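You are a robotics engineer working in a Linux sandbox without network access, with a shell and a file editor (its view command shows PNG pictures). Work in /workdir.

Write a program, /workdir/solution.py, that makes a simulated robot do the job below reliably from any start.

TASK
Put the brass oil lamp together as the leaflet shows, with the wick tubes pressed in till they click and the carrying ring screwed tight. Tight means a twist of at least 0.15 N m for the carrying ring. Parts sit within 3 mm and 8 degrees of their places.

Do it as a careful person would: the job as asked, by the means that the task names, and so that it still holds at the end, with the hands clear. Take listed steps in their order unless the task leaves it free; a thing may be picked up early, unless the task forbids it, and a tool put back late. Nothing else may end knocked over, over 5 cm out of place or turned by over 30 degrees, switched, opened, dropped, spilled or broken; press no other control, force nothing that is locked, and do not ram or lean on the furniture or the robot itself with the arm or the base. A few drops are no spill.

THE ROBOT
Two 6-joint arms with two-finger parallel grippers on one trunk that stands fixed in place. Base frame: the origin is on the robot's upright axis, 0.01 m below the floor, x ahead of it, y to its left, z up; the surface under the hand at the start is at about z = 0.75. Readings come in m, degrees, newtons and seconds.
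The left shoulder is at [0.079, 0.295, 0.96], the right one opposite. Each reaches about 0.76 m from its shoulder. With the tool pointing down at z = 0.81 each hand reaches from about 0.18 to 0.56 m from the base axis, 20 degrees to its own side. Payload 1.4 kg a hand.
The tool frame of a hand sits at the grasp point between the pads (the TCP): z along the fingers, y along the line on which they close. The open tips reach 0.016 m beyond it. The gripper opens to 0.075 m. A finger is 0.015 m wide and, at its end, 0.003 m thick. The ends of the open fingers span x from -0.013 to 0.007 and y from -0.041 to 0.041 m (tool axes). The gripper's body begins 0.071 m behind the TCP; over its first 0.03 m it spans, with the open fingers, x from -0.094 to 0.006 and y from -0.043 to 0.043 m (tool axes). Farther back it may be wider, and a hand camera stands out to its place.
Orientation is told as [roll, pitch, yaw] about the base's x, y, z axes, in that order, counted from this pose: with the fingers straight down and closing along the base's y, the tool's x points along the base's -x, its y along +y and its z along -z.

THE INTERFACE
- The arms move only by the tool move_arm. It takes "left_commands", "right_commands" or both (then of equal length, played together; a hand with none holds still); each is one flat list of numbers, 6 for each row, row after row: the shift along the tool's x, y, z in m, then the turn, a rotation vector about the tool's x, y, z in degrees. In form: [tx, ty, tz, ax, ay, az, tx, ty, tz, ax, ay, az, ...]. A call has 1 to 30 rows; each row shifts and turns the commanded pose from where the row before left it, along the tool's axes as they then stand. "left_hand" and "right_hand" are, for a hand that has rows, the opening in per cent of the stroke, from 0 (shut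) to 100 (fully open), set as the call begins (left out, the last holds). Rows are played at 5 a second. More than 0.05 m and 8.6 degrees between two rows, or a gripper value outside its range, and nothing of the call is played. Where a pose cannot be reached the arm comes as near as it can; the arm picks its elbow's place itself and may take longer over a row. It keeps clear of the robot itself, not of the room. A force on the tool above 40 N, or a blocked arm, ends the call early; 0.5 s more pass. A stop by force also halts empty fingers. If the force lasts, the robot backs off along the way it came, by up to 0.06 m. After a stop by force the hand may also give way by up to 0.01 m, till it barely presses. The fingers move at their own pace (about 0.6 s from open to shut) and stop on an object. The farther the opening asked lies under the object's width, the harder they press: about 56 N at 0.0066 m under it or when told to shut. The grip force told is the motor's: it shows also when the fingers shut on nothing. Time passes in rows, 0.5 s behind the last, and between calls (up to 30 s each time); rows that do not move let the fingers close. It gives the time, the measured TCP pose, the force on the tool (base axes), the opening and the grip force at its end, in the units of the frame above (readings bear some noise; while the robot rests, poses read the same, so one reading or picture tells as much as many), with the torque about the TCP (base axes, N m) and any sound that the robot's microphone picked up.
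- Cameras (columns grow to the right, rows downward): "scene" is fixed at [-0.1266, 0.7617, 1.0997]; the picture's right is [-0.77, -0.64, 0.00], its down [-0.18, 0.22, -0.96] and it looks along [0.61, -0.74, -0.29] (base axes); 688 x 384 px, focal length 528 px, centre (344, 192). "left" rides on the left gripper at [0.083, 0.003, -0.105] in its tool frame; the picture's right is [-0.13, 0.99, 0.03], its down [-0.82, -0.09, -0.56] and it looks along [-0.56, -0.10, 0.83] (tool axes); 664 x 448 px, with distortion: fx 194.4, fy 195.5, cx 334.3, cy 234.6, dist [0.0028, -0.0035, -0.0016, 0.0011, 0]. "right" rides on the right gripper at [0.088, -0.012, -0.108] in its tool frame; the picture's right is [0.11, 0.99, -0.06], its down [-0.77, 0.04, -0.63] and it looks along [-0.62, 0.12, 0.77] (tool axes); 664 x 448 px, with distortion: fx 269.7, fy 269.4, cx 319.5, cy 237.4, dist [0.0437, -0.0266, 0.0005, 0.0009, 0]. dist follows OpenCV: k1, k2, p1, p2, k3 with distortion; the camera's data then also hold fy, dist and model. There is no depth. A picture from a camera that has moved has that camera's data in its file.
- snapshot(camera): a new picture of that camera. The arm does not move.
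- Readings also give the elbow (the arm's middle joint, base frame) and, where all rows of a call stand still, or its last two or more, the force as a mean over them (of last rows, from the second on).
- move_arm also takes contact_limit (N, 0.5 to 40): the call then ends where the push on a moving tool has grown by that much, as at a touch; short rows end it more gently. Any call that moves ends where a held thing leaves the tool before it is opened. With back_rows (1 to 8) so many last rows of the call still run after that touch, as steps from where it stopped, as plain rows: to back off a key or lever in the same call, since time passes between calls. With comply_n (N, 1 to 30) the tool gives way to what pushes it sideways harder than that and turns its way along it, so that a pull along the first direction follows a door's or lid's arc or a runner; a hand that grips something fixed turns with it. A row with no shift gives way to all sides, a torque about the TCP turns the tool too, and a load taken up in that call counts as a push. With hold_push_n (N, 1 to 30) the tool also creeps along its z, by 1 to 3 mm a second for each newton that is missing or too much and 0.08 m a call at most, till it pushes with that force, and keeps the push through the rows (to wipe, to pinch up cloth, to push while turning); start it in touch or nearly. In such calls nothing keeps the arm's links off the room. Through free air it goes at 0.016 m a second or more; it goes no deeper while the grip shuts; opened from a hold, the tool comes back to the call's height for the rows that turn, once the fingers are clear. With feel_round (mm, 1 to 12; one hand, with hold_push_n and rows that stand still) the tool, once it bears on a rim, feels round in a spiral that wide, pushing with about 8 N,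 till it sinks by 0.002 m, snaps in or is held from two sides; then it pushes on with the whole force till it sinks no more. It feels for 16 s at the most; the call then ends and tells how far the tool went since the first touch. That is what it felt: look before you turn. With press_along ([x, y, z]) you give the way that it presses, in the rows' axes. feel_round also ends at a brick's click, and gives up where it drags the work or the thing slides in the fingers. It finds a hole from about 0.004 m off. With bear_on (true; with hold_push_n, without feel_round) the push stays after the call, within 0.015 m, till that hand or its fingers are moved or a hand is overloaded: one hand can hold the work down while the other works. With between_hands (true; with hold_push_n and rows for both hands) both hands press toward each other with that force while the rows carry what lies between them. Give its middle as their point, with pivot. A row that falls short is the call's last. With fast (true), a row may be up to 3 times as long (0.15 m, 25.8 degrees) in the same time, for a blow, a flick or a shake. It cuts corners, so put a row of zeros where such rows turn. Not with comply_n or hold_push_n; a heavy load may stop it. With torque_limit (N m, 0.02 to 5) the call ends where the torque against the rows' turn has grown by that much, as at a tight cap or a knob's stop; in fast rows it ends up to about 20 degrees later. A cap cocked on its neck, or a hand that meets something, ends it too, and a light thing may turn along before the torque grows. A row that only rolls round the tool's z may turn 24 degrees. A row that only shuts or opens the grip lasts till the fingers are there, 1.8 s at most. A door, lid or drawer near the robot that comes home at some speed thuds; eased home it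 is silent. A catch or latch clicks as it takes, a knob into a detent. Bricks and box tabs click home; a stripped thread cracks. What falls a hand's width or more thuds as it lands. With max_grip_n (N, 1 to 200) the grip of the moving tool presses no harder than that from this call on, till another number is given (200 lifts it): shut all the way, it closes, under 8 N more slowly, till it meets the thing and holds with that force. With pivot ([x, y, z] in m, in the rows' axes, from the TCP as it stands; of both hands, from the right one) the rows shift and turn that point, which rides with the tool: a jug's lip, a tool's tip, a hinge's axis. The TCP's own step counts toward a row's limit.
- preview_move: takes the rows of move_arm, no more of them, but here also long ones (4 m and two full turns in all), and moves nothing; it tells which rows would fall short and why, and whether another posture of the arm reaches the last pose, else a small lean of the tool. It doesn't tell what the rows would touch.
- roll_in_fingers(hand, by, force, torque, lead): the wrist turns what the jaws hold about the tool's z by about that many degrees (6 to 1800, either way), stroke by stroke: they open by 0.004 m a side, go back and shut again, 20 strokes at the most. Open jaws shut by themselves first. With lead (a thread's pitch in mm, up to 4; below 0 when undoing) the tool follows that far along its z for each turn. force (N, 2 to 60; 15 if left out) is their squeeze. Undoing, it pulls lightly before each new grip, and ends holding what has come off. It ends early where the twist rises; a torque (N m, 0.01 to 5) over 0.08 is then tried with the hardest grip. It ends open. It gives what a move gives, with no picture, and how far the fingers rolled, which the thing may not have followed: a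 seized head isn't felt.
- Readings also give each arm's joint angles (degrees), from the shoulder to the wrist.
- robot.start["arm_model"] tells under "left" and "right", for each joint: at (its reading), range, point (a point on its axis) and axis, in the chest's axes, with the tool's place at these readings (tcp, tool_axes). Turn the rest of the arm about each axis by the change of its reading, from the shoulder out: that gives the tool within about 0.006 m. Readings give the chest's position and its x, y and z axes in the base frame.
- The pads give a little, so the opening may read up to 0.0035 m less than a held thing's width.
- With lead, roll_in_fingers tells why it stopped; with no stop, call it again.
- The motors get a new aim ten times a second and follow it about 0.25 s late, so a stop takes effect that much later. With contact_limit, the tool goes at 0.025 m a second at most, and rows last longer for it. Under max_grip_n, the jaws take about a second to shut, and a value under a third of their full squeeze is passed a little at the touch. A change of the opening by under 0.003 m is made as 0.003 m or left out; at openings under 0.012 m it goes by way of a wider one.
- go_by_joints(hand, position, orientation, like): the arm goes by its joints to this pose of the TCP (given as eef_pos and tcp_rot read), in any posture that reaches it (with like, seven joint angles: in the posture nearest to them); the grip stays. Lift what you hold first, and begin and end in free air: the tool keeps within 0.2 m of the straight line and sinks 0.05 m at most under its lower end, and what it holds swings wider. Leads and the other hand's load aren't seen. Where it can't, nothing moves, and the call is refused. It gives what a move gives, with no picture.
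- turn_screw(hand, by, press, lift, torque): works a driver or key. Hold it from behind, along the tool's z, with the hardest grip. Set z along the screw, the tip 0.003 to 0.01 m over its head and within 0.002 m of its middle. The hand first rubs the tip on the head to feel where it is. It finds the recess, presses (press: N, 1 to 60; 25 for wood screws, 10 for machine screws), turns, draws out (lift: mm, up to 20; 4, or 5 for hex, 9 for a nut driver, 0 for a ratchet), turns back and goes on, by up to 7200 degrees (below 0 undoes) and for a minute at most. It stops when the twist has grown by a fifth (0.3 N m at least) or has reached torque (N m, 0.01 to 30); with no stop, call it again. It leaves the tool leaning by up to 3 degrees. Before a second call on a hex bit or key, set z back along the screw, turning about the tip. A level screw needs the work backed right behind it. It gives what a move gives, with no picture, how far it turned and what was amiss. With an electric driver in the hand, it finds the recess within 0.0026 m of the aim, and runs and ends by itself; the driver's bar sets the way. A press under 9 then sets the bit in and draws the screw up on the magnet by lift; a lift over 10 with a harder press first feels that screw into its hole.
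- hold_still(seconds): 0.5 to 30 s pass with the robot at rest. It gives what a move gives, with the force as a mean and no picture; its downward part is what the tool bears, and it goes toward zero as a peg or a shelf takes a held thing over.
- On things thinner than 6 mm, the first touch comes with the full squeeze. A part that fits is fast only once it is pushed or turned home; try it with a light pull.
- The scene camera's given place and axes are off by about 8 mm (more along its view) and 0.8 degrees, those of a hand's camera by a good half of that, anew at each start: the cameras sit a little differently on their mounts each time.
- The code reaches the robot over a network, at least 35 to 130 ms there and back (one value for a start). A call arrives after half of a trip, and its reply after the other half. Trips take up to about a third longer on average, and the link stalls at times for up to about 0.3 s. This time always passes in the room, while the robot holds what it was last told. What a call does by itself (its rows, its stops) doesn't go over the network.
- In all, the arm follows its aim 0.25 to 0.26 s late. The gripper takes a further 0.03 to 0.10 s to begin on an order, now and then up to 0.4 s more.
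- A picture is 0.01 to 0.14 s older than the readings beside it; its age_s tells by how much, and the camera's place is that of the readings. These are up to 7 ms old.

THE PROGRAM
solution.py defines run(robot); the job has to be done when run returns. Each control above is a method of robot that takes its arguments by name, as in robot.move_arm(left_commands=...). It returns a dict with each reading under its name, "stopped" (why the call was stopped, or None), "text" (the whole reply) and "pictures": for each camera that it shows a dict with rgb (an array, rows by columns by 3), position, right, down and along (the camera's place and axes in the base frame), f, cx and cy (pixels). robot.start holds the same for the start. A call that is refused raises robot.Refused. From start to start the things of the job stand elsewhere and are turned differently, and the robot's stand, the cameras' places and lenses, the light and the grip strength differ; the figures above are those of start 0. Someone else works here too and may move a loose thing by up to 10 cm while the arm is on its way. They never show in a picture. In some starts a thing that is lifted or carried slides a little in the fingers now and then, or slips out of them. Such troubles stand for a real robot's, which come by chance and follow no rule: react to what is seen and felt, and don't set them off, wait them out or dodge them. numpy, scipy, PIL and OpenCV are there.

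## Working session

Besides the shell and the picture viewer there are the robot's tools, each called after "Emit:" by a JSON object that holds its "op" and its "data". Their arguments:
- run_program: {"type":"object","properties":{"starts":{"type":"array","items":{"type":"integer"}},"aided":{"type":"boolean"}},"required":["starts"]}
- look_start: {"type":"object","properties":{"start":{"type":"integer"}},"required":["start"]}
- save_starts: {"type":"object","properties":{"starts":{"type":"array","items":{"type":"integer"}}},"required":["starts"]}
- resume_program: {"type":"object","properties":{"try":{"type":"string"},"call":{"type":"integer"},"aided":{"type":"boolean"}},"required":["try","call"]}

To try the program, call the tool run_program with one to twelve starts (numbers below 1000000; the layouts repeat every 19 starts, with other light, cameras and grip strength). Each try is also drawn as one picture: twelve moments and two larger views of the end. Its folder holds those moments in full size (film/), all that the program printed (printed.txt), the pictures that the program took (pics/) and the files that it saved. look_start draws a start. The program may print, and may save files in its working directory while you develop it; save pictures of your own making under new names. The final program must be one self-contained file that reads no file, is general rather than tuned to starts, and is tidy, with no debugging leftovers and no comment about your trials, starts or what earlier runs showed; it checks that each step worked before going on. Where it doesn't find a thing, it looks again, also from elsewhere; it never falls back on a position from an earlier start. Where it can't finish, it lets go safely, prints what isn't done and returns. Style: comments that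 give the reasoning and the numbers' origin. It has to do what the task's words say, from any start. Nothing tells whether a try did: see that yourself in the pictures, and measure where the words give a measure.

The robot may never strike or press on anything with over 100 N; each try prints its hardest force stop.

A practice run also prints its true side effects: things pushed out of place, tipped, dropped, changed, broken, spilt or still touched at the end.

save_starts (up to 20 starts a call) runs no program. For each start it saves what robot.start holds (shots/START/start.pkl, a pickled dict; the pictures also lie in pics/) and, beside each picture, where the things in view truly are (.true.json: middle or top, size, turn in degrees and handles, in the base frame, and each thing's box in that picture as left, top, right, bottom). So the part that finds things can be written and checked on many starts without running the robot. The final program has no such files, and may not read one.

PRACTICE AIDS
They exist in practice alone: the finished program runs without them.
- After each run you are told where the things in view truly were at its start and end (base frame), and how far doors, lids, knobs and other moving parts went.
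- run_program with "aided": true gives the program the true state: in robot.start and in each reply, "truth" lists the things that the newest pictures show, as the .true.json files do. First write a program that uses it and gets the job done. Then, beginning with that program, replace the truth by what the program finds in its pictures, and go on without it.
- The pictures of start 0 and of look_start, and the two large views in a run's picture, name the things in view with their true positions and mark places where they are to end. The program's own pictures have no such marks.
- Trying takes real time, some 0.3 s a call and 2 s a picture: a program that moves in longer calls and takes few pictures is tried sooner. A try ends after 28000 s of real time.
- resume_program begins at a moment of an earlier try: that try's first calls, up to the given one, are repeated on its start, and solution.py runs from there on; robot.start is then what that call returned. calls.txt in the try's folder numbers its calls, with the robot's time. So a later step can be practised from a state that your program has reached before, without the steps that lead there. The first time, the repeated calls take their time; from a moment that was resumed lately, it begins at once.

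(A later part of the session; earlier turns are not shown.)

```bash
cd /workdir && cat src/75_job.py
```

```text
# --------------------------------------------------------------------- job

STEPS = ["foot", "baluster", "dish", "ball", "font"] + ["tube"] * 4 + ["cap"] * 4 + ["lid", "arm", "ring"] + ["shield"] * 2


class Job(Mounting):
    """Goes through the leaflet's steps, checks each, and mends what goes wrong."""

    def left(self):
        return list((Counter(STEPS) - Counter(part.kind for part in self.lamp)).elements())

    def choose_spot(self):
        """The lamp is built where one hand can stand over it to turn the ring, and the other
        still reaches it well. The lane leads from the foot's place to there."""
        foot = self.part("foot")
        self.main = main = self.arms[int(self.part("ring").middle[1] < 0)]
        spots = grid(np.arange(0.34, 0.5, 0.01), np.arange(-0.3, 0.301, 0.01), [foot.T[2, 3]])
        lanes = np.linspace(foot.T[:3, 3], spots, 12)
        room = self.room(self.parts)[self.table.cell(lanes)]
        tools = hand_pose(spots + Z * 0.25 * self.scale, azimuth(spots - main.root) + rad([[-90], [0], [90]]), rad(20))
        q = main.joints_for(tools, 3)
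        costs = np.where(main.leeway(q) > 0.04, 0.5 * strain(main, q), 99 * norm(spots - main.root, axis=1)).max(0)
        costs += ((norm((spots - self.rig.other(main).root)[:, :2], axis=1) - 0.46) / 0.08) ** 2
        costs += (np.maximum(0, 0.13 - room[-1]) / 0.04) ** 2 + (np.maximum(0, 0.39 - spots[:, 0]) / 0.04) ** 2
        costs += np.maximum(0, 0.078 - room[3:]).sum(0) / 0.0002
        costs += 0.7 * sum(self.gap(part, lanes).min(0) < 0.085 for part in self.parts if part is not foot)
        self.lane = lanes[:, np.argmin(costs)]
        log('spot', self.lane[-1], costs.min(), [float(norm((self.lane[-1] - a.root)[:2]).round(3)) for a in self.arms])

    @staticmethod
    def gap(part, places):
        return cKDTree(part.surface[:, :2]).query(places[..., :2])[0]

    def make_room(self):
        """Moves the parts that lie in the dish, in the lane, or where the lamp will bar the way to them."""
        spot = self.lane[-1]
        font = pose(spot + 0.113 * Z) @ spin(Z, azimuth(spot - self.main.root) + np.pi / 4)
        lamp = [Thing("foot", pose(spot), self.scale), Thing("font", font, self.scale)]
        for thing in sorted(self.loose(), key=lambda part: (not self.in_dish(part), part.middle[0])):
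            if thing.kind != "foot" and (self.in_dish(thing) or self.gap(thing, self.lane[1:]).min() < 0.085
                                         or not self.within_reach(thing, 7, extra=lamp)):
                views = self.examine(thing)
                self.move(thing, self.handy(thing), views)

    def set_foot(self):
        self.choose_spot()
        self.make_room()
        foot = self.part("foot")
        if norm(self.lane[-1] - self.lane[0]) > 0.015:
            views = self.examine(foot)
            self.move(foot, Site(pose(self.lane[-1]) @ spin(Z, compass(24)), 0, 0), views)
        views = self.close_ups(foot.middle, 0.27, 4, foot, 70)
        fit(views, [([foot], freedom(0.004, 0.002, 0.005, 0, 0.01))], self.parts, 0.006)
        log('foot', foot.T[:3, 3], foot.T[:3, 2], foot.scale, self.scale)
        if foot in self.doubted or norm(foot.T[:3, 3] - self.lane[-1]) > 0.025:
            raise Failed("the foot is not on its spot")
        self.lamp.append(foot)
        self.lane[:] = foot.T[:3, 3]

    def mount(self, kind):
        arm = self.fetch(kind, self.site(kind))
        thing = arm.held
        self.rig.heard -= CLICKS
        for tries_left in (2, 1, 0):
            try:
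                self.insert(arm)
                break
            except Failed as trouble:
                print(f"setback: {trouble}")
                log('RETRY', trouble)
                self.back_off(arm)
                if not (arm.held and tries_left):
                    raise Failed(f"the {kind} is not put in") from trouble
                self.park(self.rig.other(arm))
                self.inspect()
        if kind != "ring":
            self.release(arm)
            self.confirm(thing, [self.look(arm) for arm in self.arms])

    def fasten(self, part):
        if part.kind == "tube":
            self.press(part)
        else:
            self.screw(part)

    def seated(self, views, part):
        """Whether views show a part in its seat: it then scores about 0.6, and an empty seat 0.1."""
        twin, others = copy.copy(part), [other for other in self.parts if other is not part]
        outlines = fit(views, [([twin], freedom(0.001, 0.001, 0.01, 0.01))], others, 0.002)[0][0]
        log('   seated', part.kind, round(likeness(outlines), 2), round(presence(views, part, self.parts), 2), (step_between(part.T, twin.T) / MM).round(1)[[0, 1, 2, 5]])
        return likeness(outlines) + 0.25 * presence(views, part, self.parts) > 0.3

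    def confirm(self, part, views):
        """A part of the lamp that does not show in its seat, not even from near by, counts as lost."""
        dump((views, self.lamp, self.parts), 'cf_%s' % part.kind)
        if not self.seated(views, part):
            views = self.close_ups(part.middle, 0.02 + viewing_distance(part.shape.radius), 3, part, 85)
            if not self.seated(views, part):
                self.lamp.remove(part)
                self.unfastened = None if self.unfastened is part else self.unfastened
                self.lose(part)
                raise Failed(f"the {part.kind} is not in its seat")
        self.unconfirmed.discard(part)

    def inspect(self):
        """Measures the lamp from all sides, and checks the parts that could be out of their seats."""
        foot = self.lamp[0]
        self.doubted = [part for part in self.doubted if part is not foot]
        views = self.close_ups(foot.at(0, 0, 130), 0.27, 4, foot, 70)
        if foot in self.doubted:
            raise Failed("the lamp is not where it was")
        fit(views, [(self.lamp, freedom(0.004, 0.001, 0.002))], self.parts, 0.006)
        self.lane[:] = foot.T[:3, 3]
        for group in filter(None, (self.mounted("font", "tube", "cap"), self.mounted("arm", "shield"), self.mounted("ring"))):
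            angles = np.linspace(-np.pi, np.pi, 91) / FOLD[group[0].kind]
            turns = turned(np.eye(4), np.outer(angles, Z), foot.middle)
            points = apply(turns, np.vstack([part.core for part in group]))
            turn = turns[np.argmax(sum(brassiness(view, points) for view in views) - 0.1 * np.abs(angles))]
            for part in group:
                part.T = turn @ part.T
            fit(views, [(group, freedom(yaw=0.05))], self.parts, 0.004)
            log('   yaw', group[0].kind, deg(azimuth(turn[:3, 0])).round(), deg(azimuth(group[0].T[:3, 0])).round(1))
        for part in list(self.lamp):
            if part.kind in ("cap", "shield") or part in self.unconfirmed or part is self.unfastened:
                self.confirm(part, views)

    def arm_askew(self):
        """How far the shade arm is from the middle between two spouts, in degrees."""
        turn = azimuth(self.part("arm").T[:3, 0]) - azimuth(self.part("font").T[:3, 0])
        return abs(deg(wrap(turn - np.pi / 4, np.pi / 2)))

    def dropped(self, arm):
        """A part has slipped from the fingers. Over its seat, it may well have fallen into it."""
        thing, arm.held = arm.held, None
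        if self.lamp and thing.kind == self.left()[0]:
            goals = self.site(thing.kind).goals
            goal = goals[np.argmin(norm(goals[:, :2, 3] - thing.T[:2, 3], axis=1))]
            if norm(goal[:2, 3] - thing.T[:2, 3]) < 0.004:
                return self.seat(thing, goal)
        self.lose(thing)

    def back_off(self, arm):
        """Takes a hand out of the work, with its part if it still has it."""
        thing, rise = arm.held, 0.025
        if thing and thing.kind != "foot":
            with contextlib.suppress(Failed):
                arm.close(arm.squeeze)
            top = self.part("foot").at(0, 0, ROD_TOP)
            threaded = norm((thing.middle - top)[:2]) < 0.02
            rise += threaded * max(0, top[2] - thing.at(0, 0, HUB_BOTTOM * (thing.kind == "arm"))[2])
            if arm.opening < (0.009 if threaded and thing.kind in STACK else 0.0008):   # on the rod, or on nothing
                self.dropped(arm)
        with contextlib.suppress(Failed):
            if arm.held and thing.kind != "foot":
                self.lift(arm, rise)
            elif arm.held or self.space(arm).clearance(arm.q) < 0.008:
                self.release(arm)

    def withdraw(self):
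        """Empties and parks both hands. A held part goes back to where it was taken."""
        for arm in sorted(self.arms, key=lambda arm: -arm.opening):
            self.back_off(arm)
            if arm.held:
                self.set_down(arm, arm.held.home)
            self.park(arm)

    def catch_up(self):
        """Looks into what the pictures have put in doubt, and for what is missing."""
        if "thud" in self.rig.heard:
            self.rig.heard.remove("thud")
            self.doubted += self.lamp[:1]
        while self.doubted:
            part = self.doubted[0]
            self.doubted = [other for other in self.doubted if other is not part]
            if part in self.lamp:
                self.inspect()
            elif part in self.parts:
                self.examine(part)
        self.hunt()

    def advance(self):
        """Does the next thing that is to be done. Tells whether there was one."""
        if self.unfastened:
            self.fasten(self.unfastened)
            return True
        self.catch_up()
        if not self.lamp:
            self.set_foot()
        elif self.left():
            kind = self.left()[0]
            if kind in ("dish", "font"):
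                self.make_room()
            if kind in ("lid", "ring"):   # the last chances to get at what is under them
                self.inspect()
            if kind == "ring" and self.arm_askew() > 4:
                self.lamp.remove(self.part("arm"))
                raise Failed("the shade arm is askew")
            self.mount(kind)
        else:
            self.inspect()
            return False
        checkpoint(self, '%02d' % len(self.lamp))
        return True

    def assemble(self):
        setbacks, troubled = Counter(), False
        while True:
            try:
                if troubled:
                    self.withdraw()
                    self.doubted += self.lamp[:1]
                    troubled = False
                    self.catch_up()
                if not self.advance():
                    return
            except (Failed, ValueError) as trouble:   # numpy raises the latter where a search comes up empty
                print(f"setback: {trouble}")
                log('SETBACK', trouble, '' if isinstance(trouble, Failed) else __import__('traceback').format_exc())
                troubled = True
                setbacks[len(self.lamp)] += 1
                checkpoint(self, 'setback%d' % setbacks.total())
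                if setbacks[len(self.lamp)] > 6:
                    raise


def run(robot):
    job = Job(Rig(robot))
    try:
        job.take_stock(job.survey())
        checkpoint(job, 'stock')
        job.assemble()
        print("the lamp is put together")
    except Failed as trouble:
        steps = [f"fastening the {job.unfastened.kind}"] if job.unfastened else []
        print(f"given up, since {trouble}; not done: {', '.join(steps + job.left())}")
    with contextlib.suppress(Failed):
        job.withdraw()
```

```bash
cd /workdir && cat src/72_mounting.py
```

```text
# ---------------------------------------------------------------- mounting

STACK = {"foot": 27.2, "baluster": 45, "dish": 19.5, "ball": 21.5, "font": 37.1, "lid": 21.5, "arm": 17.8}
# How deep (mm) a tube's plug goes into its spout, a cap over the wick, and a shield's tang into the arm.
PLUG, COLLAR_TOP, WICK, TANG, HUB_BOTTOM = 9.5, 19.4, 12.8, 13, 24.3
# The ring's thread: its pitch and the length that takes hold (m). The twist to end with (N m, beyond
# that of free turning) is the task's 0.15 and four times the noise of the reading.
PITCH, THREAD, TIGHT = 0.00125, 0.0095, 0.25
CLICKS = {"snap", "click"}


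def held_freedom(arm, slide):
    """A held part can slide and turn between the pads, and a round hub can roll."""
    turn, play = slide / max(0.025, arm.held.shape.radius), np.zeros((7, 7))
    play[:6, :6] = np.kron(np.eye(2), arm.tool[:3, :3]) * (slide, 0.5 * MM, slide, 0.015, turn, 0.015)
    play[3:6, 6] = arm.held.T[:3, 2] * turn * (arm.held.kind in ("font", "arm"))
    return play


class Mounting(Handling):
    """Brings held parts to their seats on the lamp, and makes them fast."""

    def __init__(self, rig):
        super().__init__(rig)
        self.main = None           # the arm that will turn the ring
        self.unconfirmed = set()   # parts that have not yet been seen in their seats
        self.unfastened = None     # a tube or the ring that is in its seat but not yet fast

    def seat(self, thing, goal):
        thing.T = goal @ pose(Z * THREAD * self.scale * (thing.kind == "ring"))
        self.lamp.append(thing)
        self.unconfirmed.add(thing)
        self.unfastened = thing if thing.kind in ("tube", "ring") else None

    def mounted(self, *kinds):
        return [part for part in self.lamp if part.kind in kinds]

    def site(self, kind):
        """Where the next part of this kind goes on the lamp as it now stands."""
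        mm = MM * self.scale
        if kind == "tube":
            seats, rise = self.part("font").T @ spin(Z, compass(4)) @ pose((SPOUT * mm, 0, (SPOUT_TOP - PLUG) * mm)), PLUG
        elif kind == "cap":
            seats, rise = np.array([tube.T for tube in self.mounted("tube")]) @ pose(Z * COLLAR_TOP * mm), WICK
        elif kind == "shield":
            seats = self.part("arm").T @ spin(Z, compass(2)) @ pose((ARM_END * mm, 0, (ARM_END_TOP - TANG) * mm))
            seats, rise = seats @ spin(Z, np.pi / 2), TANG
        else:
            return self.on_rod(kind)
        seats = np.array([T for T in seats if all(norm((T - part.T)[:3, 3]) > 0.02 for part in self.mounted(kind))])
        goals = (seats[:, None] @ spin(Z, compass(FOLD.get(kind, 24)))).reshape(-1, 4, 4)
        # Far seats come first, while nothing stands in the near ones.
        return Site(goals, (goals[:, 0, 3].max() - goals[:, 0, 3]) / 0.04, rise * mm)

    def on_rod(self, kind):
        mm, foot = MM * self.scale, self.part("foot")
        seat, mouth = sum(STACK.get(part.kind, 0) for part in self.lamp), HUB_BOTTOM * (kind == "arm")
        across = azimuth(foot.T[:3, 3] - self.main.root) + np.pi / 2
        turns, costs = compass(24), 0
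        if kind == "font":
            turns = across + np.pi / 4 + compass(4)
        elif kind == "arm":
            turns = azimuth(self.part("font").T[:3, 0]) + np.pi / 4
            turns = across + wrap(turns - across, np.pi / 2) + compass(2)
        elif kind == "ring":   # so that the first stroke, made before letting go, is a long one
            turns = across - rad(35) + compass(2)
        goals = foot.T @ pose(Z * (seat - mouth) * mm) @ spin(Z, turns - azimuth(foot.T[:3, 0]))
        return Site(goals, costs, (ROD_TOP - seat) * mm, mouth * mm, (ROD_TOP - seat + mouth) * mm,
                    self.main if kind == "ring" else None)

    def watch(self, arm, point, lowest):
        """Brings the other hand's camera to where it will see a point once this hand has come down
        to it, and is clear of this arm all the way to its lowest posture."""
        hiders = [(part.body, part.T) for part in self.lamp if part.body.depth(apply(inv(part.T), point)) < -3 * MM]
        for drop in (0, 0.016):
            tool = shifted(arm.tool, -drop * Z)
            hiders += hand_solids(tool, arm.opening) + [(CAMERA, tool)]
        hiders.append((arm.held.body, shifted(arm.held.T, -0.008 * Z)))
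        space = self.space(self.rig.other(arm), other=np.linspace(arm.q, lowest, 4))
        if not self.face(space, point, 0.19, [self.look(arm)], hiders, (50, 100)):
            raise Failed("no place to watch from")

    def lamp_freedom(self, focus):
        """The lamp may seem shifted a little, and what is on the rod may have turned about it."""
        play = freedom(0.0015, 0.001)
        play[:6, 5] = 0.02 * np.r_[np.cross(Z, focus - self.lamp[0].T[:3, 3]), Z]
        return play

    def measure(self, arm, start, focus):
        """Fits the held part and the lamp in both hands' pictures."""
        views = [self.look(a) for a in (arm, self.rig.other(arm))]
        dump((views, arm, self.lamp, self.parts, focus, start), 'm_%s' % arm.held.kind)
        before = arm.held.T, self.lamp[0].T   #dev
        held, lamp = self.fit_held(arm, views, start, focus)
        log('measure', (step_between(before[0], arm.held.T) / MM).round(1), 'lamp', (step_between(before[1], self.lamp[0].T) / MM).round(1)[[0, 1, 2, 5]],
            np.round([likeness([o]) for o in held], 2), np.round([distinctness(held), distinctness(lamp)], 2))
        show([o.view for o in held], [arm.held] + self.lamp, centre=focus, half=.033)
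        if self.lamp[0] in self.doubted or distinctness(lamp) < 0.2:
            raise Failed("the lamp is not where it was")

    def fit_held(self, arm, views, start, focus):
        """Returns the outlines of the held part and those of the lamp."""
        thing = arm.held
        for sought in (False, True):
            groups = [([thing], held_freedom(arm, start)), (self.lamp, self.lamp_freedom(focus))]
            (held, _), (lamp, _) = fit(views, groups, self.parts, max(0.002, 1.5 * start), focus)
            if sought or min(likeness([outline]) for outline in held) > (0.5 if start > MM else 0.15):
                thing.in_hand = inv(arm.tool) @ thing.T
                return held, lamp
            self.seek_in_hand(arm, held)
            start = MM

    def seek_in_hand(self, arm, outlines):
        """Finds a held part that has slid or turned farther between the pads than a fit can follow.
        A slide along one camera's line of sight shows in the other only, so both count alike."""
        thing, views = arm.held, [outline.view for outline in outlines]
        others = [part for part in self.parts if part is not thing]

        def tried(T):
            guess = Thing(thing.kind, T, thing.scale)
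            found = fit(views, [([guess], held_freedom(arm, 0.002))], others, 0.003)[0][0]
            wick = thing.kind == "tube" and whiteness(views, guess.at(0, 0, 30.5))
            match = np.mean([likeness([outline]) + 1.5 / (len(outline.support) + 5) for outline in found])   # 0.3 if hidden
            far = 3 * norm(guess.middle - thing.middle) + 0.25 * norm(step_between(thing.T, guess.T)[3:])
            return match + 0.15 * wick - far, guess.T

        steps = grid(np.linspace(-0.012, 0.012, 13), [0], np.linspace(-0.012, 0.012, 13), np.linspace(-0.6, 0.6, 13))
        poses = arm.tool @ pose(steps[:, :3] + 0.01 * Z) @ spin(Y, steps[:, 3]) @ pose(-0.01 * Z) @ thing.in_hand
        cores = apply(poses @ inv(thing.T), thing.core)
        merit = sum(brassiness(view, cores) - 0.5 * brassiness(view, apply(poses, picked(thing.shape.layer(6 * MM), 80)))
                    for view in views)
        guesses = list(shifted(thing.T, np.outer([-9, -6, -3, 3, 6, 9], MM * unit(thing.middle - views[0].place))))
        for _ in range(10):
            guesses.append(poses[merit.argmax()])
            merit[norm(cores - cores[merit.argmax()], axis=2).max(1) < 0.004] = -9
        (old, near), (new, far) = tried(thing.T), max(map(tried, guesses), key=lambda pair: pair[0])
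        if new > old + 0.03: log('  sought in hand', round(old, 2), round(new, 2), (step_between(thing.T, far) / MM).round())   #dev
        thing.T = far if new > old + 0.03 else near

    def insert(self, arm):
        """Brings the held part into its seat, or as far down the rod as the hand can go with it."""
        thing, site = arm.held, self.site(arm.held.kind)
        rise, mouth = site.rise, site.mouth
        costs = placing(self.space(arm, [thing], other=PARK), site, arm.opening, thing.in_hand)
        if np.isinf(costs.min()):
            raise Failed(f"the {thing.kind} cannot be put in as it is held")

        def at(height):
            return self.site(thing.kind).goals[np.argmin(costs)] @ pose(Z * height)

        self.park(self.rig.other(arm))
        above = at(rise + 0.02) @ inv(thing.in_hand)
        self.reach(arm, above)
        arm.weigh(above)
        log('mass', thing.mass)
        entry = apply(at(rise), Z * mouth)
        drop = THREAD - 0.002 if thing.kind == "ring" else max(0, site.rod - headroom(thing.in_hand))
        self.watch(arm, entry, arm.joints_for(at(drop) @ inv(thing.in_hand)))
        self.measure(arm, 0.002, entry + 0.01 * Z)
        for _ in range(7):
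            arm.glide(at(rise + 0.004) @ inv(thing.in_hand), 0.005)
            self.measure(arm, 0.001, entry)
            # The last bit is left to the shoulder alone, so that no other joint slips.
            point = apply(thing.in_hand, Z * mouth)
            way = arm.jacobian(arm.q, point)[:3, 1]
            arm.trim(point, apply(at(rise), Z * mouth) + 0.003 * way / way[2], 0.4 * MM, tries=6)
            log('trimmed', (step_between(at(rise), thing.T) / MM).round(1))
            arm.follow(arm.q + np.outer(np.linspace(0, 0.012, 6)[1:] / -way[2], np.eye(6)[1]))
            log('entered', (step_between(at(rise), thing.T) / MM).round(1), arm.force)
            self.measure(arm, 0.001, entry)
            if thing.T[2, 3] < at(rise)[2, 3] - 0.0022:
                break
            log('missed', (step_between(at(rise), thing.T) / MM).round(1), arm.force)
        else:
            raise Failed(f"the {thing.kind} does not go in")
        drop = max(drop, site.rod - headroom(thing.in_hand))
        for height in np.linspace(rise - 0.009, drop, 2 + int(rise / 0.04))[1:]:
            arm.glide(at(height) @ inv(thing.in_hand), 0.008)
            log('lowered', round(height, 4), (step_between(at(height), thing.T) / MM).round(1), arm.force, arm.opening)
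            if thing.T[2, 3] > at(height)[2, 3] + 0.015:
                raise Failed(f"the {thing.kind} has jammed")
        arm.held = None
        self.seat(thing, at(0))

    def press(self, tube):
        """Presses a tube home from above, the fingertips on its collar to both sides of the stem."""
        tips = np.array([0.0015, 0, 0.0165])
        toward, lean = grid(compass(24), rad(np.arange(0, 31, 5))).T
        tools = hand_pose(tube.at(0, 0, COLLAR_TOP), toward, lean) @ pose(-tips)
        costs = []
        for arm in self.arms:
            # The soft wrist should bear as little of the push as can be.
            levers = arm.jacobian(np.nan_to_num(arm.inverse(tools)), tips)[:, 2, 3:]
            costs.append(comfort(self.space(arm, [tube], other=PARK), tools, (norm(levers, axis=1) / 0.03) ** 2,
                                 0.02, shifted(tools, 0.03 * Z), tools @ pose(-0.03 * Z), 40))
        k, n = np.unravel_index(np.argmin(costs), np.shape(costs))
        arm, tool = self.arms[k], tools[n]
        log('press', arm.name, np.min(costs), deg(lean[n]), deg(arm.joints_for(tool)).round())
        self.park(self.rig.other(arm))
        self.reach(arm, shifted(tool, 0.03 * Z), 0.02)
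        self.arrive(arm, shifted(tool, 0.0055 * Z), tips[2])   # till it clicks, it stands 2 mm proud
        arm.close(10, 0.0075)
        log('  opening', arm.opening)
        if arm.opening > 0.012:
            raise Failed("the fingers have closed on the tube's collar")
        arm.glide(shifted(tool, -0.002 * Z), 0.003)
        log('  bearing', (step_between(tool, arm.tool) / MM).round(1), arm.force)
        for force in (14, 22, 30, 38):
            arm.push(tips, -force * Z)
            log('  pushed', force, (step_between(tool, arm.tool) / MM).round(1), arm.force, arm.opening)
            if self.rig.heard & CLICKS:
                self.unfastened = None
                return self.release(arm, 0.03)
        raise Failed("the tube does not click")

    def screw(self, ring):
        """Turns the ring down by half turns, with a new grip for each. The seat is soft (0.006 N m
        a degree), so once the twist rises, small steps bring it to just what is wanted."""
        arm, hold, seat = self.main, HOLDS["ring"][0], self.lamp[0].at(0, 0, sum(STACK.values()))
        line = azimuth(seat - arm.root)

        def hand(turn, height):
            place = seat + (height + hold.spot[2] * MM * self.scale) * Z
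            return hand_pose(place, line + turn, rad(hold.lean)) @ pose(MM * (X * hold.aside - Z * hold.depth))

        def swivel(tool, angle, **options):
            turns = np.linspace(0, angle, int(abs(angle) / rad(8)) + 2)[1:]
            return arm.follow(arm.joints_for(turned(tool, np.outer(turns, Z), seat)), 2, **options)

        self.park(self.rig.other(arm))
        height, idle, twists, step = ring.T[2, 3] - seat[2], [], [], np.pi
        if arm.opening > 0.012:
            tool = hand(wrap(azimuth(ring.T[:3, 0]) - line, np.pi), height)
            self.reach(arm, tool @ pose(-0.04 * Z), opening_for(hold))
            self.arrive(arm, tool, 0)
            arm.close(hold.squeeze)
        for _ in range(150):
            turn = wrap(azimuth(-arm.tool[:3, 0]) - line)
            ring.T = pose(seat + height * Z) @ spin(Z, line + turn)
            if len(twists) > 1 and min(twists[-2:]) > TIGHT:
                self.unfastened = None
                return self.release(arm)
            if turn < -rad(86):
                height = max(0, height - PITCH / 2)
                arm.follow([arm.q], 1, opening=0.05)
                swivel(hand(turn, height), rad(178))
                arm.close(hold.squeeze)
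                log('  regrip', arm.opening, (step_between(hand(turn + np.pi, height), arm.tool) / MM).round(1))
                if abs(arm.opening / MM - hold.width) > 3:
                    raise Failed("the fingers missed the ring")
                continue
            # Aiming 2 mm too low presses it on lightly, so that the thread takes.
            tool = hand(turn, height - 0.002) if idle else shifted(arm.tool, -0.002 * Z)
            if swivel(tool, -min(step, turn + np.pi / 2), torque_limit=0.2 if step == np.pi else 3 * TIGHT):
                step = rad(6)
            elif step == np.pi:
                idle.append(arm.twist)
            else:
                twists.append(arm.twist - np.median(idle or [0]))
            log('  stroke', round(deg(turn)), round(height / MM, 1), arm.twist, arm.force)
        raise Failed("the ring does not get tight")
```

```bash
cd /workdir && cat src/60_bench.py src/62_stock.py
```

```text
# ------------------------------------------------------------------- bench

# Postures (degrees) that turn every joint widely while the camera sweeps the table from high up.
SURVEY = rad([(-22, -21, 106, 81, 73, 3), (-26, 35, 51, 65, 64, -72), (-11, 33, 54, 78, 95, -74),
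              (29, 38, 51, 84, 123, -62), (41, 30, 50, 78, 89, -57), (15, 19, 84, 76, 124, -80),
              (-8, -9, 122, 14, 113, -93), (27, 7, 97, 62, 133, -46), (59, -1, 116, 23, 136, -60),
              (65, -25, 110, 81, 123, 52), (33, 31, 57, 71, 72, 88), (48, 19, 74, 83, 124, 92),
              (9, -3, 110, 24, 62, 96), (-2, -8, 119, 45, 48, 79), (-34, 21, 76, 83, 55, 37)])
SIGHT = unit([-0.36, 0, 0.93])   # in tool axes: the middle of what the fingers leave free of the picture


def strain(arm, q):
    """How much postures are to be avoided: near a joint's end, a straight or folded elbow, a leaning
    back, and a hand turned so far sideways that two axes nearly meet and the calibration holds badly."""
    q = np.nan_to_num(q)
    spare = np.stack([arm.leeway(q) - 0.2, q[..., 2] - rad(50), rad(135) - q[..., 2], q[..., 1] + rad(25),
                      rad(70) - np.abs(q[..., 4] - np.pi / 2)], -1)
    return (np.minimum(spare, 0) ** 2).sum(-1) / 0.2 ** 2


def viewing_distance(radius):
    """From this far, a thing fits into the picture between the open fingers."""
    return 0.155 + 1.3 * min(radius, 0.07)


class Bench:
    """What is known of the table and the parts on it, and the looking that keeps it true."""

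    def __init__(self, rig):
        self.rig, self.arms = rig, rig.arms
        self.parts, self.lamp, self.doubted = [], [], []
        self.table, self.scale = None, 0.98

    def survey(self):
        views = []
        for arm in self.arms:
            raised = arm.q - np.eye(6)[1] * max(0.02, 1.02 - arm.tool[2, 3]) / 0.25   # over the rod, by the shoulder
            arm.follow(np.vstack([arm.sweep(arm.q, raised), arm.sweep(raised, PARK)]))
        for arm in self.arms:
            for q in [*SURVEY, PARK]:
                arm.follow(arm.sweep(arm.q, q), rest=3)
                views.append(self.rig.look(arm))
        self.rig.landmarks = Landmarks(views, True)
        dump(views, 'survey')
        checkpoint(self, 'cal')
        return views

    def level(self, views):
        """Tilts the frame so that the parts that rest on the table are equally high."""
        bases = np.array([[*part.middle[:2], part.lowest] for part in self.parts if part.kind not in ("shield", "ring")])
        centre, weight = np.median(bases, 0), np.ones(len(bases))
        A, heights = np.c_[(bases - centre)[:, :2], weight], bases[:, 2] - centre[2]
        for width in (4, 3, 2, 1, 1):
            plane = np.linalg.solve(A.T * weight @ A + np.diag([0.01, 0.01, 0]), A.T * weight @ heights)
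            weight = 1 / (1 + ((A @ plane - heights) / (width * MM)) ** 2) ** 2
        log('level', deg(plane[:2]), ((A @ plane - heights) / MM).round(1))
        level = turned(np.eye(4), swing(unit(np.r_[-plane[:2], 1]), Z), centre)
        for arm in self.arms:
            arm.level = level @ arm.level
        for view in views:
            view.T = level @ view.T
        for part in self.parts:
            part.T = shifted(part.T, apply(level, part.T[:3, 3]) - part.T[:3, 3])
        self.rig.landmarks.points = apply(level, self.rig.landmarks.points)
        self.table.z = centre[2] + plane[2]

    def part(self, kind):
        for part in self.parts:
            if part.kind == kind:
                return part
        raise Failed(f"no {kind} is to be found")

    def loose(self):
        return [part for part in self.parts if part not in self.lamp + [arm.held for arm in self.arms]]

    def space(self, arm, without=(), other=None, extra=()):
        """An arm's room as it is; or without some parts, with the other arm in other postures, with extra things."""
        points = [self.table.points, STAND.surface + (0.015, 0, 0.012)]   # the robot keeps this far off its body
        points += [part.surface for part in (*self.parts, *extra) if part not in (arm.held, *without)]
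        load = None if arm.held in (None, *without) else thinned(apply(arm.held.in_hand, arm.held.shape.surface), 0.008)
        return Space(arm, np.vstack(points), self.table.z, load, self.rig.other(arm).q if other is None else other)

    def travel(self, arm, q, opening=None):
        """If there is no other way, a held part may brush what is near it."""
        for without in ([], [arm.held]):
            space = self.space(arm, without)
            if np.isfinite(q).all() and any(space.travel(q, opening, scatter) for scatter in (0, 0.15, 0.3, 0.08, 0.5)):
                return
        raise Failed(f"no free way for the {arm.name} arm")

    def park(self, arm):
        """Takes an arm out of the way. A held part waits just over where it was taken, with not far to fall."""
        q = arm.held.lifted if arm.held else PARK
        if norm(arm.q - q) > 0.1:
            self.travel(arm, q)

    def viewpoints(self, arm, point, distance, views, hiders, slant):
        """Postures from which to look at a point: first those that add most to the other views
        and whose slant from straight above it lies in the given range (degrees)."""
        toward, lean, roll, far = grid(compass(18), rad([-15, 0, 15, 30, 45, 60]), rad([-100, -50, 0, 50, 100]), (1, 1.2, 1.5)).T
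        eye = arm.camera_mount()[:3, 3]
        T = hand_pose(point, toward, lean, roll) @ pose(-eye - np.outer(far * distance, SIGHT))
        T = T[arm.leeway(arm.inverse(T)) > -0.1]
        q, eyes = arm.joints_for(T, 3), apply(T, eye)

        def knowledge(places):
            rays = (places - point) / distance
            square = (rays ** 2).sum(-1)[..., None, None]
            return (np.eye(3) - rays[..., None] * rays[..., None, :] / square) / square
        known = sum((knowledge(view.place) for view in views), 0.03 * np.eye(3))
        cost = strain(arm, q) + 0.8 * norm((q - arm.q) * JOINT_COST, axis=1) - np.log(np.linalg.det(known + knowledge(eyes)))
        slants = deg(np.arccos(unit(eyes - point)[:, 2]))
        cost += ((slants - np.clip(slants, *slant)) / 15) ** 2
        for view in views:
            cost += 2 * (unit(eyes - point) @ unit(view.place - point) > 0.9)
        for solid, U in hiders:
            cost += 3 * (solid.first_hit(apply(inv(U), point), apply(inv(U), eyes), 2 * MM) < 1)
        order = np.argsort(cost)
        return q[order[arm.leeway(q[order]) > 0.05]]

    def face(self, space, point, distance, views, hiders, slant):
        """Brings a camera to the best viewpoint that it can get to; tells whether there was one."""
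        for batch in np.array_split(self.viewpoints(space.arm, point, distance, views, hiders, slant), 12):
            free = batch[space.clearance(batch, STROKE) > 0.018] if len(batch) else []
            with contextlib.suppress(Failed):
                if any(space.travel(q, STROKE) for q in free[:3]):
                    return True
        return False

    def look(self, arm):
        """Takes a picture, and notes the parts in whose place it shows bare table."""
        view = self.rig.look(arm)
        bare = view.bare * ~view.own_hand(4)
        for part in self.loose() + self.lamp[:1]:
            pixels = view.project(part.core)
            share = np.mean(view.inside(pixels) * sample(bare, pixels)) / 255
            if part.kind == "foot" and share > 0.1:
                self.trace(part, [view, self.rig.look(self.rig.other(arm))])
            elif share > 0.8 and norm(view.place - part.middle) < 0.45:
                log('doubted', part.kind, part.middle)
                self.doubted.append(part)
        return view

    def trace(self, foot, views):
        """Follows a foot that has been moved, at once, since its rod is in the arms' way."""
        shifts = grid(*[np.arange(-0.132, 0.133, 0.004)] * 2, [0])
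        merit = sum(brassiness(view, foot.core + shifts[:, None]) for view in views) - 0.5 * norm(shifts, axis=1)
        shift = shifts[np.argmax(merit)]
        log('trace', shift, merit.max())
        if norm(shift) > 0.01:
            for part in self.lamp or [foot]:
                part.T = shifted(part.T, shift)
            self.doubted.append(foot)

    def close_ups(self, point, distance, count, subject=None, slant=48):
        """Views of a point from several sides, by the nearer of the empty hands."""
        arm, views = min(self.arms, key=lambda arm: (bool(arm.held), norm(arm.root - point))), []
        hiders = [(part.body, part.T) for part in self.parts if part is not subject] + [(STAND, np.eye(4))]
        hiders = [(solid, T) for solid, T in hiders if solid.depth(apply(inv(T), point)) < -3 * MM]
        self.park(self.rig.other(arm))
        for _ in range(count):
            if self.face(self.space(arm), point, distance, views, hiders, (0, slant)):
                views.append(self.look(arm))
        if len(views) < 2:
            raise Failed("no room to look from")
        return views
# ------------------------------------------------------------------- stock

class Stock(Bench):
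    """Finds the parts, and finds them again when they are no longer where they were."""

    trail = np.array([0.4, 0.0])   # where the search for what is missing begins

    def missing(self):
        return list((Counter(PARTS) - Counter(part.kind for part in self.parts)).elements())

    def add(self, thing):
        if thing:
            log('found', thing.kind, thing.middle.round(3), round(thing.score, 2), 'z', round((thing.lowest - self.table.z) / MM, 1))
            self.parts.append(thing)
            self.table.leave_out(thing)
        return thing

    def lose(self, thing):
        self.parts.remove(thing)
        self.trail = thing.middle

    def evidence(self, views, centre, reach, height):
        centre = np.r_[centre[:2], self.table.z]
        return Evidence(views, centre - (*reach, 0.008), centre + (*reach, height), self.table.holds)

    def take_stock(self, views):
        learn_table_colours(views)
        self.table = Table(views)
        evidence = self.evidence(views, (0.525, 0), (0.425, 0.85), 0.09)
        self.find_large(views, evidence, [], 0.2)
        self.level(views)
        barren = []
        self.look_closely(evidence, barren, [], self.table.specks())
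        self.level([])
        self.look_into_dish(0.35)
        self.trail = barren[0].middle if barren else self.trail

    def find_large(self, views, evidence, fallen, least):
        for kind in self.missing():
            if kind not in SMALL:
                thing = self.add(find_part(views, evidence, [kind], self.parts, self.scale, self.table.z, fallen, least))
                if thing and kind == "foot":   # all parts share one size, which the largest tells best
                    fit(best_views(views, thing.middle, 14), [([thing], freedom(0.003, 0.003, 0.01, 0, 0.03))])
                    self.scale = thing.scale

    def look_closely(self, evidence, barren, fallen, specks=()):
        """Goes to wherever brass is left over, then to any other speck on the table.
        Places that turn out empty are added to barren."""
        def allowed(places):   # on the table or on something low, and not the leaflet's print
            height, cell = places[..., 2] - self.table.z, self.table.cell(places)
            top = np.maximum(0.02 + self.table.heights[cell], 0.045 * bool(fallen))
            return (-0.003 < height) & (height < np.minimum(top, self.table.margin[cell]))

        while self.missing() and len(barren) < 30:
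            evidence.explain(self.parts + barren)
            places = [p for p in specks if all(norm(p - t.middle) > t.shape.radius for t in self.parts + barren)]
            place = next((p for p in (evidence.densest(allowed), *places) if p is not None), None)
            if place is None:
                return
            count, size = len(self.parts), max(shape_of(kind, self.scale).radius for kind in self.missing())
            views = self.close_ups(place, viewing_distance(size), 4 if fallen else 3)
            near = self.evidence(views, place, (1.8 * size,) * 2, 0.08 if fallen else 0.06)
            self.find_large(views, near, fallen, 0.33)
            if set(self.missing()) & set(SMALL):
                thing = find_part(views, near, SMALL, self.parts, self.scale, self.table.z, fallen, 0.33)
                self.add(thing if thing and allowed(thing.middle) else None)
            if len(self.parts) == count:
                barren.append(Thing("ball", pose(place - 0.014 * Z), 1.3))

    def look_into_dish(self, least):
        if "cap" in self.missing() and "dish" not in self.missing():
            dish = self.part("dish")
            views = self.close_ups(dish.middle, 0.21, 6, dish, 30)
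            fit(views, [([dish], freedom(0.003, 0.002, 0.005))], self.parts)
            while "cap" in self.missing():
                merit, cap = search_dish(views, dish, "cap", [part for part in self.parts if part.kind in SMALL])
                cap.score = merit   #dev
                if not self.add(cap if merit > least else None):
                    return

    def hunt(self):
        """Looks for what is missing: round the place where it last was, then all over the table."""
        barren, places = [], grid((0.3, 0.55), np.linspace(-0.48, 0.48, 5))
        for place in [self.trail[:2], *places[np.argsort(norm(places - self.trail[:2], axis=1))]]:
            if not self.missing():
                return
            log('hunt', self.missing(), place)
            views = self.close_ups(np.r_[place, self.table.z], 0.28, 5)
            evidence = self.evidence(views, place, (0.2, 0.2), 0.09)
            fallen = [kind for kind in self.missing() if kind != "foot"]
            self.find_large(views, evidence, fallen, 0.5)
            self.look_closely(evidence, barren, fallen)
        self.look_into_dish(0.3)
```

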